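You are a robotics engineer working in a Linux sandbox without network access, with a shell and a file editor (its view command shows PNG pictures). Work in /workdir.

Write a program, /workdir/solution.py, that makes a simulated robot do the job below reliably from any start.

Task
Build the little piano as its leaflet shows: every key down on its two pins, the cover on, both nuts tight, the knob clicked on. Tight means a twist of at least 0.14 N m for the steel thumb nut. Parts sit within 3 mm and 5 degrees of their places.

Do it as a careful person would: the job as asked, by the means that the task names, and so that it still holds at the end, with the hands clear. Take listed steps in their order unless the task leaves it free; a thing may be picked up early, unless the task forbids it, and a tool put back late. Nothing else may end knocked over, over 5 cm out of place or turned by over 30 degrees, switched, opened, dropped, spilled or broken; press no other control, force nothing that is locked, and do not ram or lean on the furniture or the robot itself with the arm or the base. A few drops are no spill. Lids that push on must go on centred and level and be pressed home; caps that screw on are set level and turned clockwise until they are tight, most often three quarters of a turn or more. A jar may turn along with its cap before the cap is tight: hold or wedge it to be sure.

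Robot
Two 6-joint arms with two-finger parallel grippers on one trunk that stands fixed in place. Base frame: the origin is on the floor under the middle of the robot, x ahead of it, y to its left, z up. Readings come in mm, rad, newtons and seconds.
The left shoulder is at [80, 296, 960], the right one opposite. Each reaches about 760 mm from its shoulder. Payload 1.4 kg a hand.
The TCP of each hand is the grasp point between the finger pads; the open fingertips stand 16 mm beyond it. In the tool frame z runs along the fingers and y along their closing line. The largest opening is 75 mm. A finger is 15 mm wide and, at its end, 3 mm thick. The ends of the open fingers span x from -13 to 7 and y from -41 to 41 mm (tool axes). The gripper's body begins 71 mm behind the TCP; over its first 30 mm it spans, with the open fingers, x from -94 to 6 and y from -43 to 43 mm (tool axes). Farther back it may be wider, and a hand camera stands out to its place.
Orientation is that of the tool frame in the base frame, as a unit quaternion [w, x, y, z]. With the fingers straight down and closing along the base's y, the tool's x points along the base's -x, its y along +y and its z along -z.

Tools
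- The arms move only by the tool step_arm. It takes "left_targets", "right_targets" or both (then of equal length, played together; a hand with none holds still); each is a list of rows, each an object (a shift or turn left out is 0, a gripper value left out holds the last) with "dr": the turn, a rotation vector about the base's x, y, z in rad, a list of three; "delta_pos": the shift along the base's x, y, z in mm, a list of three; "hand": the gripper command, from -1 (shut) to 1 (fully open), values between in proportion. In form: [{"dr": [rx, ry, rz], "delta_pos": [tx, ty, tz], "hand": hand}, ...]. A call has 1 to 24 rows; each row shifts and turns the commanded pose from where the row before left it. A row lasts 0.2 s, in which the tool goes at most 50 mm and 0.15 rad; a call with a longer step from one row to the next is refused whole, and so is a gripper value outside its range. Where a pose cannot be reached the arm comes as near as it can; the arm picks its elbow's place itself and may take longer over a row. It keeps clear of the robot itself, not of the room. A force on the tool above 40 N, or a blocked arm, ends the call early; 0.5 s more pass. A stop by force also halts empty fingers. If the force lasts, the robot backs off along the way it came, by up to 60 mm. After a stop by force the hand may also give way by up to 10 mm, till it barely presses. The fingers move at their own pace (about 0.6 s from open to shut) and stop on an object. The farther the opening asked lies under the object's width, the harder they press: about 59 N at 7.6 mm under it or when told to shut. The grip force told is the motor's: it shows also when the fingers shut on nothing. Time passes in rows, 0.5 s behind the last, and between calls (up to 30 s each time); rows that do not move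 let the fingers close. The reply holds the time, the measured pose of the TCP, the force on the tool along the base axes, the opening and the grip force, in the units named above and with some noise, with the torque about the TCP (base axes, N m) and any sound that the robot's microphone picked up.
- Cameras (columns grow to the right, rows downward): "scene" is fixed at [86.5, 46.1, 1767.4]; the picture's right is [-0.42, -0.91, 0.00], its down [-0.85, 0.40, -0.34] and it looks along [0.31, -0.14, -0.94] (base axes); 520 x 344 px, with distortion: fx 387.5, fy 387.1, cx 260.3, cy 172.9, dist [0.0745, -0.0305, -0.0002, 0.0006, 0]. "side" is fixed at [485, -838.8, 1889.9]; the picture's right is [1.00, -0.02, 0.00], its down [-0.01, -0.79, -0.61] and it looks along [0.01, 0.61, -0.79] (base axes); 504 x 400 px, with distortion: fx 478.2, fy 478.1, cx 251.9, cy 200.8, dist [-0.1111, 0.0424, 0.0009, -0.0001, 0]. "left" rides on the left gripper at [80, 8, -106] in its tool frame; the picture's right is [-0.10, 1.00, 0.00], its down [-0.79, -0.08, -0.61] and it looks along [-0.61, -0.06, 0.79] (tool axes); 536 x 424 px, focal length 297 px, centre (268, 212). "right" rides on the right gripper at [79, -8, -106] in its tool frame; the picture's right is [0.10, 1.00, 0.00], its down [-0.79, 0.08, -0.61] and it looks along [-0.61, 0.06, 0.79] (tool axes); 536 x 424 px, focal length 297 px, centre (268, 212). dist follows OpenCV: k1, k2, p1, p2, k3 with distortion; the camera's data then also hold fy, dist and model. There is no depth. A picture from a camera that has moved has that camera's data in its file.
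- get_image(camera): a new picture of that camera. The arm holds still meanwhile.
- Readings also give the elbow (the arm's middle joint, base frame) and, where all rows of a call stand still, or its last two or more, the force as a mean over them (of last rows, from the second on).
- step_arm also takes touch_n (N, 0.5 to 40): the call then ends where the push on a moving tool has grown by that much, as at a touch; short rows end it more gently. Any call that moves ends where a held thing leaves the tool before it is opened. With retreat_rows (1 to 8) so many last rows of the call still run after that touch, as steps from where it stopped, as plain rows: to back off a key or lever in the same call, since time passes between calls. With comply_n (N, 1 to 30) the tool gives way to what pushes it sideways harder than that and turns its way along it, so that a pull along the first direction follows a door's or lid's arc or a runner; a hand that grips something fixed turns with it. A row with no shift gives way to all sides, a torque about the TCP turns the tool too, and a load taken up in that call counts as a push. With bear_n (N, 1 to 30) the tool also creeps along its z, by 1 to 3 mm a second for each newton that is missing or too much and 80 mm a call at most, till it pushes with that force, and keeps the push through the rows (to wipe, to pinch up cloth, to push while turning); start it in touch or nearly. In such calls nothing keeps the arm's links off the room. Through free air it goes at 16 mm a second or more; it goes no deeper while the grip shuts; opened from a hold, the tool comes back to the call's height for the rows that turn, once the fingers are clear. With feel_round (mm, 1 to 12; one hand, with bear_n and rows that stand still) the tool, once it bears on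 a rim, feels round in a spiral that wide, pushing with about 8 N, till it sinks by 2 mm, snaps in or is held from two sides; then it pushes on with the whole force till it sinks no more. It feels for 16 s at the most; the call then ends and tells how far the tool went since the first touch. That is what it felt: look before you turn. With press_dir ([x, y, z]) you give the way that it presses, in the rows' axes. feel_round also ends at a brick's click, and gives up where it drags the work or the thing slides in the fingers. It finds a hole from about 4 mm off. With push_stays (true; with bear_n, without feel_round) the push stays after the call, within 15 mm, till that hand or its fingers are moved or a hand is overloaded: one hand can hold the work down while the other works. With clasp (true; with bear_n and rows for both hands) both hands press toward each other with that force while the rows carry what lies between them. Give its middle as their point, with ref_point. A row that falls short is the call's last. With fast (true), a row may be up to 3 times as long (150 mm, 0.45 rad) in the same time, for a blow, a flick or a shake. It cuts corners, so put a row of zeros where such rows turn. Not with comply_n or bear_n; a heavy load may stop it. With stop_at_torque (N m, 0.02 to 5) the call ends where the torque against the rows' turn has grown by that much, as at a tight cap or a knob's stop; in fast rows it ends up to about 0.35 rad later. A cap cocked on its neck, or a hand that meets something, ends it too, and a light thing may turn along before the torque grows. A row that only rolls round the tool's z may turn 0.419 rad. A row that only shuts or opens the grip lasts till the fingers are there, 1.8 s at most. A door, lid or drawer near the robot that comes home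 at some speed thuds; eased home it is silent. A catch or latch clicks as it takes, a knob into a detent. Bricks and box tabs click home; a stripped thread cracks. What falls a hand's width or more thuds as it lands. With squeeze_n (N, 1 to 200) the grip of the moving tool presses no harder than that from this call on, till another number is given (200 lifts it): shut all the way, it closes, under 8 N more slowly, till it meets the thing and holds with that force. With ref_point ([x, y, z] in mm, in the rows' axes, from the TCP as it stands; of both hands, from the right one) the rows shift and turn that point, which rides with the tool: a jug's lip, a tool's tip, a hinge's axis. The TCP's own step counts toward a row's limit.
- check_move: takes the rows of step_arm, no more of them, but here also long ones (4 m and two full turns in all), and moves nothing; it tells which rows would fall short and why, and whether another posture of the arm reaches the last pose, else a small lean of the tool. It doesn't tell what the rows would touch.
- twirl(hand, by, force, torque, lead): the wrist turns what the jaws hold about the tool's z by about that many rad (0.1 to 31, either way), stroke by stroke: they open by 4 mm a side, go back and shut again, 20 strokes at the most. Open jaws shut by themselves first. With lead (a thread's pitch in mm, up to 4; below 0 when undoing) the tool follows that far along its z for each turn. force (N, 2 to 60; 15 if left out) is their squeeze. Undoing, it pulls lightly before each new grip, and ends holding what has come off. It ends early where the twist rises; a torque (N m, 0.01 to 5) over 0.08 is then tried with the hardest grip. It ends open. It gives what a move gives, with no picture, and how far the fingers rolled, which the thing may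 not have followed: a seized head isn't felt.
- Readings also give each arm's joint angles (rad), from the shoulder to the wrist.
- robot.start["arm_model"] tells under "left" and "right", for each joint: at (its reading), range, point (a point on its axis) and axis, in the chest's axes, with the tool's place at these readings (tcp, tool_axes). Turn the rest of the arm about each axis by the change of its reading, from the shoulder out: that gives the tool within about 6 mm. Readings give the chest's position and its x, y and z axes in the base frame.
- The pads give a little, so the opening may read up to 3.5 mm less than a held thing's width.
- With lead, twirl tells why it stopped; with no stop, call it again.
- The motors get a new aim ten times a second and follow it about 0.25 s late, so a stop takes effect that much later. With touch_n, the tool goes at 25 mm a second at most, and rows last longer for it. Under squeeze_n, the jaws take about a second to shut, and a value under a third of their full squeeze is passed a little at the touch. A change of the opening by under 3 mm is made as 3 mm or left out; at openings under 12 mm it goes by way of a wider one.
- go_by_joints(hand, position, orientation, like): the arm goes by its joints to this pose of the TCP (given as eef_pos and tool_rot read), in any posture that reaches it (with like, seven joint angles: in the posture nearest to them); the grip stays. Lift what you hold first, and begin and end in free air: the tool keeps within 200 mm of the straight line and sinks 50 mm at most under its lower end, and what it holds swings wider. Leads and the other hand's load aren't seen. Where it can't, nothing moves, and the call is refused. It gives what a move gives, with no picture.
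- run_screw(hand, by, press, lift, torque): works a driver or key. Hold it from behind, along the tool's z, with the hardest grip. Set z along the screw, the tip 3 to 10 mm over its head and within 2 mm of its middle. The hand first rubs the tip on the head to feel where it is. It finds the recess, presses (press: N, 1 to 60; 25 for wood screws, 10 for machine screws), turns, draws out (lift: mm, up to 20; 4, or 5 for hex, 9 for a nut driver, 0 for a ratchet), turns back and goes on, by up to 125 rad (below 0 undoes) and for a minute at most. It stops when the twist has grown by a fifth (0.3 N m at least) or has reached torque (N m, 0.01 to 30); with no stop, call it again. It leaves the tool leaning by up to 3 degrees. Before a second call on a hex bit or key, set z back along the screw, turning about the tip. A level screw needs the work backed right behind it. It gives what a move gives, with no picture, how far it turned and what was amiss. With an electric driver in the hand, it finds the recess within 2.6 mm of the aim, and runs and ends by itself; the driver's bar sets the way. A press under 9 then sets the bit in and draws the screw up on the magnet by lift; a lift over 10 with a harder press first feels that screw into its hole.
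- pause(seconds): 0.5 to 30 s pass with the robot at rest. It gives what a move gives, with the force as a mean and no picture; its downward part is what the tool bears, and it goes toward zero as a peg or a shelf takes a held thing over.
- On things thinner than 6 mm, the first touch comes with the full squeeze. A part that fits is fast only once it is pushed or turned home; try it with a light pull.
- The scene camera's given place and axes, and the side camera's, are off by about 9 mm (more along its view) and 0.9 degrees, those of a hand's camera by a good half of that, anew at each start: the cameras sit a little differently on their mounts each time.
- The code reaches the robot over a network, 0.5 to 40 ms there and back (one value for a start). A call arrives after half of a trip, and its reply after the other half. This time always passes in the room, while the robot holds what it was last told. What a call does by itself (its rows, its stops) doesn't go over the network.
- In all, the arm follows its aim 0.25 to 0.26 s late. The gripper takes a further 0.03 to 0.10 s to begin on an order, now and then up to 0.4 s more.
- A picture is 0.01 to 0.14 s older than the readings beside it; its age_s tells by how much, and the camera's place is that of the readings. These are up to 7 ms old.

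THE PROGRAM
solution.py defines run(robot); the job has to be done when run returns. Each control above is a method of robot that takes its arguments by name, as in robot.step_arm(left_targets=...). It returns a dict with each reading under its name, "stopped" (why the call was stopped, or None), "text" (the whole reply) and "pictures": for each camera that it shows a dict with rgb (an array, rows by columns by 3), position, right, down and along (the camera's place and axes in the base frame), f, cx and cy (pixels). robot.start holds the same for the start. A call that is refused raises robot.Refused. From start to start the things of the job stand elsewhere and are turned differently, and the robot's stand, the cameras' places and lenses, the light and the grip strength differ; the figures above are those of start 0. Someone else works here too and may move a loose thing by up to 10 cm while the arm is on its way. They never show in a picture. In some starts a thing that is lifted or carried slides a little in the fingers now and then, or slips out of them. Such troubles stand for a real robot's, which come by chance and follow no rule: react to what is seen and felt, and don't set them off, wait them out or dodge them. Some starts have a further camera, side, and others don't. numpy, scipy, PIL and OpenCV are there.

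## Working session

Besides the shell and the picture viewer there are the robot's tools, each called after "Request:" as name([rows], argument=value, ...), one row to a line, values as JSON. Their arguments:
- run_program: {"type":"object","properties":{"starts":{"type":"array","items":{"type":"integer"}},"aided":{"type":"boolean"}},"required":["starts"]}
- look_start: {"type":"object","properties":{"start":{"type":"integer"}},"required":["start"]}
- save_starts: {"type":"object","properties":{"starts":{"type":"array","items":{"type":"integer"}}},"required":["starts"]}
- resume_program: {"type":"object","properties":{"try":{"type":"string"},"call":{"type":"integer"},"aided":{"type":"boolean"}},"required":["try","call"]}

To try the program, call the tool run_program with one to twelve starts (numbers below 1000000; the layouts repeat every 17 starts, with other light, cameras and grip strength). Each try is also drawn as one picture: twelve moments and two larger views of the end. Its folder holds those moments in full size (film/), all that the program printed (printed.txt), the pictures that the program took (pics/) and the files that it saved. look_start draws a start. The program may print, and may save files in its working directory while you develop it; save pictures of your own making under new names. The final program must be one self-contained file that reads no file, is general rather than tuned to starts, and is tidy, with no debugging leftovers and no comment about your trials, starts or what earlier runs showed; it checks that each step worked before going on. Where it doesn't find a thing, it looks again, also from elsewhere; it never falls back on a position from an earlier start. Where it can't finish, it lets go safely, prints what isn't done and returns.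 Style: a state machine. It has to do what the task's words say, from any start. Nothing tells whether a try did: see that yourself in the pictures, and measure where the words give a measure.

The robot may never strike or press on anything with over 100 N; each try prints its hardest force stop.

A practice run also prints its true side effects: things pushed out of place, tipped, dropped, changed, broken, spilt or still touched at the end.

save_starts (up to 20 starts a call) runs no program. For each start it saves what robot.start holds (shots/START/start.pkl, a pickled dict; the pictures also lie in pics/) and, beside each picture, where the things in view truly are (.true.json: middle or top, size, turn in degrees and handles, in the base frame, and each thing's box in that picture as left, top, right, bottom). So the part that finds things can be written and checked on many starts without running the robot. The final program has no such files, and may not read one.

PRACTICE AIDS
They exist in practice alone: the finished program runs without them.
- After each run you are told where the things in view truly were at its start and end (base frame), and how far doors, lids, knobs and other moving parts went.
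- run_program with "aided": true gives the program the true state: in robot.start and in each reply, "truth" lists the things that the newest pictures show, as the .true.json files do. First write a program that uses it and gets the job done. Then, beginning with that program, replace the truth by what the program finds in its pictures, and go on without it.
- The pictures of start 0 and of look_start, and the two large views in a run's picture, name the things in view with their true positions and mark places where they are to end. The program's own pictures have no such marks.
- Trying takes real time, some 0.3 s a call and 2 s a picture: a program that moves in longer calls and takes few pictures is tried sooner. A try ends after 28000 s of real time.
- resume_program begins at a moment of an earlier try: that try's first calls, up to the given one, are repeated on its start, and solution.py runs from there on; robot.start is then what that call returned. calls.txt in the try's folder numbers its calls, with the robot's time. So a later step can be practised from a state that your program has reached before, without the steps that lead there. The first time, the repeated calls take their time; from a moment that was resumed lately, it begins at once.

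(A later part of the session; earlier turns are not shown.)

```bash
cd /workdir && ls -la . src exp && wc -l src/*.py exp/*.py
```

```text
.:
total 208348
drwxr-xr-x  9 agent agent      4096 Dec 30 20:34 .
drwxr-xr-x 22 root  root       4096 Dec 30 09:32 ..
-rw-r--r--  1 agent agent      7412 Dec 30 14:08 P16.pkl
-rw-r--r--  1 agent agent  45012290 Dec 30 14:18 V16.pkl
-rw-r--r--  1 agent agent      5768 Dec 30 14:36 a_geom.py
-rwxr-xr-x  1 agent agent       344 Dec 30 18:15 build.sh
-rw-r--r--  1 agent agent      3430 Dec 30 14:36 c1.py
-rw-r--r--  1 agent agent      2176 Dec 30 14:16 c2.py
-rw-r--r--  1 agent agent      1685 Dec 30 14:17 c3.py
-rw-r--r--  1 agent agent      1901 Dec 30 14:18 c4.py
-rw-r--r--  1 agent agent    172082 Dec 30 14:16 cal.pkl
-rw-r--r--  1 agent agent       732 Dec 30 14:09 casepar.pkl
-rw-r--r--  1 agent agent    538323 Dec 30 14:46 det4.pkl
-rw-r--r--  1 agent agent      1853 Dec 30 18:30 dev.py
-rw-r--r--  1 agent agent      4253 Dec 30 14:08 efit.py
drwxr-xr-x  2 agent agent      4096 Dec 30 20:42 exp
-rw-r--r--  1 agent agent  21819368 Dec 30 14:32 fing.pkl
-rw-r--r--  1 agent agent      1771 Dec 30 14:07 g1.py
-rw-r--r--  1 agent agent      2370 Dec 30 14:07 g2.py
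-rw-r--r--  1 agent agent      1735 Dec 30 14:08 g3.py
-rw-r--r--  1 agent agent       756 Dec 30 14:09 g4.py
-rw-r--r--  1 agent agent      2902 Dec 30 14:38 geo.py
-rw-r--r--  1 agent agent      1520 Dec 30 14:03 kin.py
-rw-r--r--  1 agent agent      1489 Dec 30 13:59 lay.py
-rw-r--r--  1 agent agent      1137 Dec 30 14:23 lay2.py
-rw-r--r--  1 agent agent       718 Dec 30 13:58 mont.py
-rwxr-xr-x  1 agent agent       106 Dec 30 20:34 nt.sh
-rw-r--r--  1 agent agent       765 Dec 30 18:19 off.py
drwxr-xr-x  2 agent agent      4096 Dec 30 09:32 pics
-rw-r--r--  1 agent agent       876 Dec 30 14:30 plot.py
-rw-r--r--  1 agent agent       758 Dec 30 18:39 pm.py
-rw-r--r--  1 agent agent       330 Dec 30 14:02 rot.py
drwxr-xr-x 22 agent agent      4096 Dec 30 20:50 runs
-rw-r--r--  1 agent agent       465 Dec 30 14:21 s1.py
-rw-r--r--  1 agent agent       614 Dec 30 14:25 s2.py
-rw-r--r--  1 agent agent       244 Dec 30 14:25 s3.py
-rw-r--r--  1 agent agent      2556 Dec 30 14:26 s4.py
-rw-r--r--  1 agent agent       824 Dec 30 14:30 s5.py
-rw-r--r--  1 agent agent       942 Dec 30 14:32 s6.py
-rw-r--r--  1 agent agent       964 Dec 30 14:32 s7.py
-rw-r--r--  1 agent agent      2080 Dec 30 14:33 s8.py
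-rw-r--r--  1 agent agent       990 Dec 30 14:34 s9.py
drwxr-xr-x 19 agent agent      4096 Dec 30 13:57 shots
-rw-r--r--  1 agent agent     67760 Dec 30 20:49 solution.py
drwxr-xr-x  2 agent agent      4096 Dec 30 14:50 src
drwxr-xr-x  3 agent agent      4096 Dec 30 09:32 start0
-rw-r--r--  1 agent agent      1584 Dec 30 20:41 t1.py
-rw-r--r--  1 agent agent      1213 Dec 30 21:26 t2.py
-rw-r--r--  1 agent agent      1327 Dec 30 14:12 t3.py
-rw-r--r--  1 agent agent       647 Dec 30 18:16 t4.py
-rw-r--r--  1 agent agent      1917 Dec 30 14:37 t5.py
-rw-r--r--  1 agent agent      1900 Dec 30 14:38 t6.py
-rw-r--r--  1 agent agent       663 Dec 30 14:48 t7.py
-rw-r--r--  1 agent agent       557 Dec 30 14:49 t8.py
-rw-r--r--  1 agent agent       817 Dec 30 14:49 t9.py
drwxr-xr-x  2 agent agent      4096 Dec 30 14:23 v
-rw-r--r--  1 agent agent 145494026 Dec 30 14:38 views4.pkl
-rw-r--r--  1 agent agent      2297 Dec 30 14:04 xlib.py

exp:
total 48
drwxr-xr-x 2 agent agent 4096 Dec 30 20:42 .
drwxr-xr-x 9 agent agent 4096 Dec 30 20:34 ..
-rw-r--r-- 1 agent agent 1980 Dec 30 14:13 base0.py
-rw-r--r-- 1 agent agent 1643 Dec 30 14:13 cal.py
-rw-r--r-- 1 agent agent  965 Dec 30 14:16 fing.py
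-rw-r--r-- 1 agent agent 4579 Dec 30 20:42 h.py
-rw-r--r-- 1 agent agent 1760 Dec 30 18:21 rec.py
-rw-r--r-- 1 agent agent  515 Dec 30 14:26 steps.py
-rw-r--r-- 1 agent agent  592 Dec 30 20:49 survey.py
-rw-r--r-- 1 agent agent 2487 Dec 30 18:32 x1.py
-rw-r--r-- 1 agent agent 1852 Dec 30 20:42 x2.py

src:
total 88
drwxr-xr-x 2 agent agent  4096 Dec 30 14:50 .
drwxr-xr-x 9 agent agent  4096 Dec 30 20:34 ..
-rw-r--r-- 1 agent agent  6198 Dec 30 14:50 a_geom.py
-rw-r--r-- 1 agent agent 10247 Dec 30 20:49 b_shapes.py
-rw-r--r-- 1 agent agent 17022 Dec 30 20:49 c_vision.py
-rw-r--r-- 1 agent agent  8649 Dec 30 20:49 d_belief.py
-rw-r--r-- 1 agent agent  5592 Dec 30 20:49 e_arm.py
-rw-r--r-- 1 agent agent 17700 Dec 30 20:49 f_world.py
  169 src/a_geom.py
  223 src/b_shapes.py
  313 src/c_vision.py
  197 src/d_belief.py
  113 src/e_arm.py
  322 src/f_world.py
   34 exp/base0.py
   29 exp/cal.py
   20 exp/fing.py
   74 exp/h.py
   41 exp/rec.py
   13 exp/steps.py
   12 exp/survey.py
   37 exp/x1.py
   24 exp/x2.py
 1621 total
```

```bash
cd /workdir && cat src/a_geom.py src/b_shapes.py
```

```text
import itertools
import math
from collections import namedtuple

import cv2
import numpy as np
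from scipy.spatial.transform import Rotation

# --------------------------------------------------------------------------
# Rigid motions (4 x 4 matrices, mm and rad)
# --------------------------------------------------------------------------
DEG = math.pi / 180
UP = np.array([0.0, 0.0, 1.0])
FINGERS_DOWN = np.diag([-1.0, 1.0, -1.0])


def turn(axis, angle):
    """Rotation matrices about axis 0, 1 or 2; angle may be an array."""
    c, s = np.cos(angle), np.sin(angle)
    i, j = (axis + 1) % 3, (axis + 2) % 3
    out = np.zeros(np.shape(c) + (3, 3))
    out[..., axis, axis] = 1
    out[..., i, i] = out[..., j, j] = c
    out[..., i, j], out[..., j, i] = -s, s
    return out


def rot_exp(vector):
    return cv2.Rodrigues(np.asarray(vector, float))[0]


def rot_log(matrix):
    return Rotation.from_matrix(matrix).as_rotvec()


def pose(position=(0, 0, 0), rotation=np.eye(3)):
    position, rotation = np.asarray(position, float), np.asarray(rotation)
    out = np.zeros(np.broadcast_shapes(position.shape[:-1], rotation.shape[:-2]) + (4, 4))
    out[..., :3, :3], out[..., :3, 3], out[..., 3, 3] = rotation, position, 1
    return out


def flat_pose(x, y, z, yaw):
    return pose((x, y, z), turn(2, yaw))


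def inv(t):
    rotation = np.swapaxes(t[..., :3, :3], -1, -2)
    return pose(-(rotation @ t[..., :3, 3:])[..., 0], rotation)


def carry(t, points):
    return np.asarray(points, float) @ t[:3, :3].T + t[:3, 3]


def shifted(t, offset):
    out = t.copy()
    out[..., :3, 3] += offset
    return out


def twist_pose(twist):
    return pose(twist[:3], rot_exp(twist[3:]))


def pose_twist(t):
    return np.r_[t[:3, 3], rot_log(t[:3, :3])]


def adjoint(t):
    """Carries twists (shift, turn) from the frame t to its parent frame."""
    out = np.zeros((6, 6))
    out[:3, :3] = out[3:, 3:] = t[:3, :3]
    out[:3, 3:] = np.cross(t[:3, 3], t[:3, :3].T).T
    return out


def yaw_of(t):
    return math.atan2(t[1, 0] - t[0, 1], t[0, 0] + t[1, 1])


def tilt_of(t):
    return math.acos(np.clip(t[2, 2], -1, 1))


def wrap(angle):
    return (angle + math.pi) % (2 * math.pi) - math.pi


def unit(v):
    return v / np.maximum(np.linalg.norm(v, axis=-1, keepdims=True), 1e-9)


def tool_turn(yaw, pitch=0.0, roll=0.0):
    """Fingers down, closing across the heading yaw, their tips pitched ahead."""
    return turn(2, yaw) @ turn(0, roll) @ turn(1, -np.asarray(pitch)) @ FINGERS_DOWN


# --------------------------------------------------------------------------
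# Arm kinematics: base turn, three pitch joints, wrist swing, tool roll
# --------------------------------------------------------------------------
class Kinematics:
    JOINTS = [0, 1, 3, 4, 5, 6]
    ZERO = np.array([0, 0, 1, 1, 1, 0]) * math.pi / 2
    AXES = (2, 1, 1, 1, 0, 2)

    def __init__(self, model, chest):
        """Derives the link lengths from the model by turning it to ZERO."""
        at, limits, points, axes = (np.array(model[key], float)[self.JOINTS]
                                    for key in ("at", "range", "point", "axis"))
        t, places, self.sign = pose(chest), [], np.ones(6)
        for i, axis in enumerate(unit(axes)):
            places.append(carry(t, points[i]))
            self.sign[i] = np.sign((t[:3, :3] @ axis)[self.AXES[i]])
            rotation = rot_exp(axis * (self.ZERO[i] - at[i]))
            t = t @ pose(points[i] - rotation @ points[i], rotation)
        tcp = carry(t, model["tcp"])
        self.base = np.r_[places[0][:2], places[1][2]]
        wrist = np.r_[places[5][:2], places[4][2]]
        chain = [self.base, places[1], places[2], places[3], wrist, wrist, tcp]
        self.links = np.diff(chain, axis=0) * [1, 0, 1]
        self.limits = np.sort((limits - self.ZERO[:, None]) * self.sign[:, None], axis=1)
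        self.straight = -math.atan2(self.links[2, 0], self.links[2, 2])
        self.limits[2, 0] = max(self.limits[2, 0], self.straight + 0.25)

    def from_reading(self, angles):
        return (np.array(angles)[self.JOINTS] - self.ZERO) * self.sign

    def frames(self, q):
        """The six joints' frames and the tool's pose; q may be a stack."""
        q = np.asarray(q, float)
        place, rotation, out = self.base, np.eye(3), []
        for i in range(6):
            rotation = rotation @ turn(self.AXES[i], q[..., i])
            out.append(pose(place, rotation))
            place = place + rotation @ self.links[i]
        return out + [pose(place, rotation @ FINGERS_DOWN)]

    def forward(self, q):
        return self.frames(q)[-1]

    def jacobian(self, q):
        frames = self.frames(q)
        axes = np.array([f[:3, k] for f, k in zip(frames, self.AXES)])
        arms = frames[6][:3, 3] - np.array([f[:3, 3] for f in frames[:6]])
        return np.vstack([np.cross(axes, arms).T, axes.T])

    def inverse(self, t):
        """Joint angles for tool poses; the elbow is straight for those out of reach."""
        rotation = t[..., :3, :3] @ FINGERS_DOWN
        wrist = t[..., :3, 3] - rotation @ self.links[5] - self.base
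        heading = np.arctan2(wrist[..., 1], wrist[..., 0])
        local = turn(2, -heading) @ rotation
        pitch = np.arctan2(local[..., 0, 2], local[..., 2, 2])
        swing = -np.arcsin(np.clip(local[..., 1, 2], -1, 1))
        roll = np.arctan2(local[..., 1, 0], local[..., 1, 1])
        drop = -self.links[3, 2]
        x = np.hypot(wrist[..., 0], wrist[..., 1]) - self.links[0, 0] + drop * np.sin(pitch)
        z = wrist[..., 2] + drop * np.cos(pitch)
        upper, fore = np.linalg.norm(self.links[1:3], axis=1)
        cosine = (x * x + z * z - upper ** 2 - fore ** 2) / (2 * upper * fore)
        bend = np.arccos(np.clip(cosine, -1, 1))
        shoulder = np.arctan2(x, z) - np.arctan2(fore * np.sin(bend), upper + fore * np.cos(bend))
        elbow = bend + self.straight
        return np.stack([heading, shoulder, elbow, pitch - shoulder - elbow, swing, roll], -1)

    def room(self, q):
        """How far (rad) the joints stay from their limits and from a straight elbow."""
        return np.minimum(q - self.limits[:, 0], self.limits[:, 1] - q).min(-1)


# --------------------------------------------------------------------------
# The kit. Every frame has its origin on the thing's underside; x runs from
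# the low to the high notes, y from the keys' fronts to their tails.
# --------------------------------------------------------------------------
TABLE = 740.0
BOARD = 13.8
CHEEK = 25.4
PITCH = 21.0
PIN_ROW = 100.0
PIN_TOP = 31.8
TOWER = 37.9
STUD_TOP = 53.0
STUDS = ((-96.0, 104.0), (96.0, 104.0))
SHAFT = (-104.0, 25.0)
SHAFT_TOP = 34.5
WHITE_X = [(i - 3.5) * PITCH for i in range(8)]
BLACK_X = [(i - 3) * PITCH for i in (0, 1, 3, 4, 5)]
NOWHERE = np.zeros(3)

# How a face stands out from what lies beyond its edge.
BRIGHT, DARK, ANY, RED = range(4)


class Shape:
    """A rigid thing as the boxes that it fills and as samples of its edges.

    An edge runs with its face on the left. It shows while that face is turned to
    the eye and the face behind it, if one is given, is turned away.
    """

    def __init__(self, name, boxes, tints=(), turns=True):
        self.name, self.tints, self.turns = name, tints, turns
        self.boxes = np.array(boxes, float).reshape(-1, 2, 3)
        self.samples, self.holes = np.zeros((0, 15)), []

    def add(self, points, tangents, contrast, facing, backing=NOWHERE, radius=0.0):
        columns = [np.broadcast_to(c, (len(points), 3)) for c in (points, tangents, facing, backing)]
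        group = self.samples[-1, 14] + 1 if len(self.samples) else 0
        extra = np.tile([radius, contrast, group], (len(points), 1))
        self.samples = np.vstack([self.samples, np.hstack(columns + [extra])])

    def edge(self, a, b, contrast, facing=NOWHERE, backing=NOWHERE, radius=0.0):
        a, b = np.array(a, float), np.array(b, float)
        length = np.linalg.norm(b - a)
        trim = min(1.5, 0.3 * length)
        steps = np.linspace(trim, length - trim, max(2, round(1.5 * math.sqrt(length))))
        self.add(a + steps[:, None] * unit(b - a), unit(b - a), contrast, facing, backing, radius)

    def face(self, outline, z, contrast):
        for a, b in zip(outline, np.roll(outline, -1, 0)):
            self.edge((*a, z), (*b, z), contrast, UP)

    def walls(self, outline, z0, z1, contrast, radius=0.0, rim=False):
        """The foot of each wall, its upright outlines and, with rim, its top outline."""
        corners = np.c_[outline, np.zeros(len(outline))]
        ends = np.roll(corners, -1, 0)
        normals = unit(np.cross(ends - corners, UP))
        for i, (a, b, normal) in enumerate(zip(corners, ends, normals)):
            self.edge(a + z0 * UP, b + z0 * UP, contrast, normal, radius=radius)
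            after = normals[(i + 1) % len(normals)]
            if np.cross(normal, after)[2] > 0:
                self.edge(b + z0 * UP, b + z1 * UP, contrast, normal, after, radius)
                self.edge(b + z1 * UP, b + z0 * UP, contrast, after, normal, radius)
            if rim:
                self.edge(a + z1 * UP, b + z1 * UP, contrast, UP, normal, radius)

    def ring(self, centre, radius, contrast, count=10, part="top"):
        """A circle: a whole top, only its far half, or the near half of a foot."""
        out = turn(2, (np.arange(count) + 0.5) * 2 * math.pi / count)[:, :, 0]
        self.add(centre + radius * out, np.cross(UP, out), contrast,
                 out if part == "foot" else UP, out if part == "far" else NOWHERE)

    def hole(self, centre, radius, count=8, contrast=DARK):
        self.ring(centre, radius, contrast, count)
        self.holes.append(self.samples[-1, 14])

    def post(self, centre, radius, z0, z1, contrast):
        self.edge((*centre, z0), (*centre, z1), contrast, radius=radius)
        self.edge((*centre, z1), (*centre, z0), contrast, radius=radius)

    def outline(self, margin=0.0):
        (x0, y0, _), (x1, y1, _) = self.boxes[:, 0].min(0), self.boxes[:, 1].max(0)
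        return np.c_[rectangle(x0 - margin, x1 + margin, y0 - margin, y1 + margin), np.zeros(4)]

    def rim(self, step=8.0):
        """Points all round its outline, a little over its underside."""
        corners = self.outline() + 3 * UP
        return np.vstack([np.linspace(a, b, math.ceil(np.linalg.norm(b - a) / step), endpoint=False)
                          for a, b in zip(corners, np.roll(corners, -1, 0))])

    @property
    def height(self):
        return self.boxes[:, 1, 2].max()

    @property
    def middle(self):
        return self.outline().mean(0)


def rectangle(x0, x1, y0, y1):
    return np.array([(x0, y0), (x1, y0), (x1, y1), (x0, y1)], float)


def white_key(name, left, right):
    """A key whose tail spans left..right; the origin lies between its two holes."""
    outline = [(-10, -100), (10, -100)]
    outline += [(10, -63.5), (right, -63.5)] if right < 10 else []
    outline += [(right, 20), (left, 20)]
    outline += [(left, -63.5), (-10, -63.5)] if left > -10 else []
    shape = Shape(name, [(-10, -100, 0, 10, -63.5, 12), (left, -100, 0, right, 20, 12)],
                  [("light", (0, y, 12)) for y in (-40, -90, -65, -22, 0)])
    shape.face(outline, 12, BRIGHT)
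    shape.walls(outline, 0, 12, BRIGHT)
    for y in (-12, 12):
        shape.hole((0, y, 12), 1.6)
    return shape


def black_key():
    shape = Shape("black key", [(-5.1, -63, 0, 5.1, 20, 12), (-4.6, -59, 0, 4.6, -21, 20.3)],
                  [("shade", (0, y, 8)) for y in (-21.5, -55, -38, -4, 13)])
    shape.walls(rectangle(-5.1, 5.1, -63, 20), 0, 12, DARK)
    shape.face(rectangle(-5.1, 5.1, -21, 20), 12, ANY)
    shape.face(rectangle(-4.3, 4.3, -59, -21), 20.3, ANY)
    for y in (-12, 12):
        shape.hole((0, y, 12), 1.6)
    return shape


def key_cover():
    shape = Shape("cover", [(-107, -26, 11, 107, 24, 14), (-84, -20, 0, 84, 10, 11)],
                  [("yellow", (x, -17, 14)) for x in (0, -60, 60, -30, 30)])
    shape.face(rectangle(-75, 75, -19.5, -14.5), 14, BRIGHT)
    shape.face(rectangle(-107, 107, -26, 24), 14, ANY)
    for x, _ in STUDS:
        shape.hole((x, 0, 14), 3.3, 12)
    return shape


def thumb_nut():
    shape = Shape("nut", [(-10.5, -10.5, 0, 10.5, 10.5, 15)],
                  [("spot", (0, 0, 15))] + [("steel", (x, y, 15)) for x, y in rectangle(-5, 5, -5, 5)], False)
    shape.hole((0, 0, 15), 3.2, 16)
    shape.ring((0, 0, 14.5), 10.3, ANY, 20, "far")
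    shape.ring((0, 0, 0.3), 10.4, ANY, 16, "foot")
    shape.post((0, 0), 10.5, 1, 14, ANY)
    return shape


def volume_knob():
    shape = Shape("knob", [(-11, -11, 0, 11, 11, 17)], [("cream", (0, 0, 17))], False)
    shape.ring((0, 0, 17), 10.4, BRIGHT, 24)
    shape.ring((0, 0, 0), 11, BRIGHT, 20, "foot")
    shape.post((0, 0), 11, 0, 10, BRIGHT)
    return shape


def piano_case():
    shape = Shape("case", [(-122, -6, 0, 108, 128, BOARD), (-122, 122.7, 0, 108, 128, TOWER),
                           (-122, -6, 0, -85.2, 128, CHEEK), (85.2, -6, 0, 108, 128, CHEEK),
                           (-122, 78, 0, -85.2, 128, TOWER), (85.2, 78, 0, 108, 128, TOWER)],
                  [("red", (-104, 50, CHEEK)), ("green", (-7, 61, BOARD)), ("red", (97, 40, CHEEK)),
                   ("red", (-104, 5, CHEEK)), ("red", (97, 5, CHEEK)), ("red", (0, 125, TOWER))])
    left, right, front, back, inner, low, high = -120.95, 106.95, -4.9, 126.8, 86.2, CHEEK - 1, TOWER - 1
    shape.walls(rectangle(left, right, front, back), 4.2, low, RED, 1.0)
    for a, b, z in (((left, 77), (left, front), low), ((left, front), (-inner, front), low),
                    ((-inner, front), (-inner, 77), low), ((-inner, 79), (-inner, 122), high),
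                    ((inner, 122), (inner, 79), high), ((inner, 77), (inner, front), low),
                    ((inner, front), (right, front), low), ((right, front), (right, 77), low),
                    ((right, 79), (right, back), high), ((right, back), (left, back), high),
                    ((left, back), (left, 79), high), ((-85, 123.7), (85, 123.7), high),
                    ((-85, front), (85, front), BOARD - 1)):
        a, b = np.array((*a, z), float), np.array((*b, z), float)
        shape.edge(a, b, RED, UP, unit(np.cross(b - a, UP)), 1.0)
    shape.face(rectangle(-84.1, 84.1, -1, 120.8)[::-1], BOARD, RED)
    for x in WHITE_X:
        shape.ring((x, 25.6, BOARD), 4.34, RED, 8)
    for x in BLACK_X:
        shape.ring((x, 47.9, BOARD), 3.6, RED, 8)
    return shape


def leaflet():
    """The sheet, with its drawings, leans back from its foot over a flight of boxes."""
    lean = pose((0, 0, 2), turn(0, 60 * DEG))
    shape = Shape("leaflet", [(-212, 0.58 * z, z - 13, 212, 170, z) for z in range(13, 261, 13)],
                  [("pale", carry(lean, (x, y, 0))) for x, y in ((75, 150), (-60, 165), (-185, 40))])
    drawing = np.array([(-178.5, 206), (-105, 186.5), (-88.5, 226), (-163.5, 241.5)])
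    outlines = [drawing + shift for shift in ((0, 0), (134, 0), (268, 0), (0, -87), (134, -87), (268, -87))]
    outlines += [[(-57, 38.5), (38, 12), (57.5, 64), (-36, 87.5)], rectangle(76, 193.5, 11, 79)]
    for outline, contrast in [(rectangle(-210, 210, 0, 297), BRIGHT)] + [(o, DARK) for o in outlines]:
        corners = carry(lean, np.c_[outline, np.zeros(4)])
        for a, b in zip(corners, np.roll(corners, -1, 0)):
            shape.edge(a, b, contrast, lean[:3, 2])
    return shape


LEAFLET = leaflet()
CASE, BLACK, COVER, NUT, KNOB = piano_case(), black_key(), key_cover(), thumb_nut(), volume_knob()
KEY_C = white_key("white key C/F", -10, 4.5)
KEY_D = white_key("white key D/G/A", -4.5, 4.5)
KEY_E = white_key("white key E/B", -4.5, 10)
KEY_TOP = white_key("top white key", -10, 10)
WHITES = (KEY_C, KEY_D, KEY_E, KEY_TOP)

# A finger's outline in the tool frame, y counted from its pad: the back edge from the
# body to the tip, then the outer ridge back to the body.
FINGER = np.array([(-70, 3.2, -58), (-45, 1.8, -30.4), (-7.15, -0.37, 11.7), (5.8, 0, 13.35),
                   (5.8, 2.7, 13.35), (5.6, 7.58, -13.3), (5.9, 24.35, -54.5), (6, 25, -70)])


def finger_outlines(width):
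    return [(FINGER + (0, width / 2, 0)) * (1, side, 1) for side in (1, -1)]


def finger_shape(width):
    shape = Shape("fingers", [])
    for outline in finger_outlines(width):
        for a, b in zip(outline[1:6], outline[2:7]):
            shape.edge(a, b, ANY)
    return shape
```

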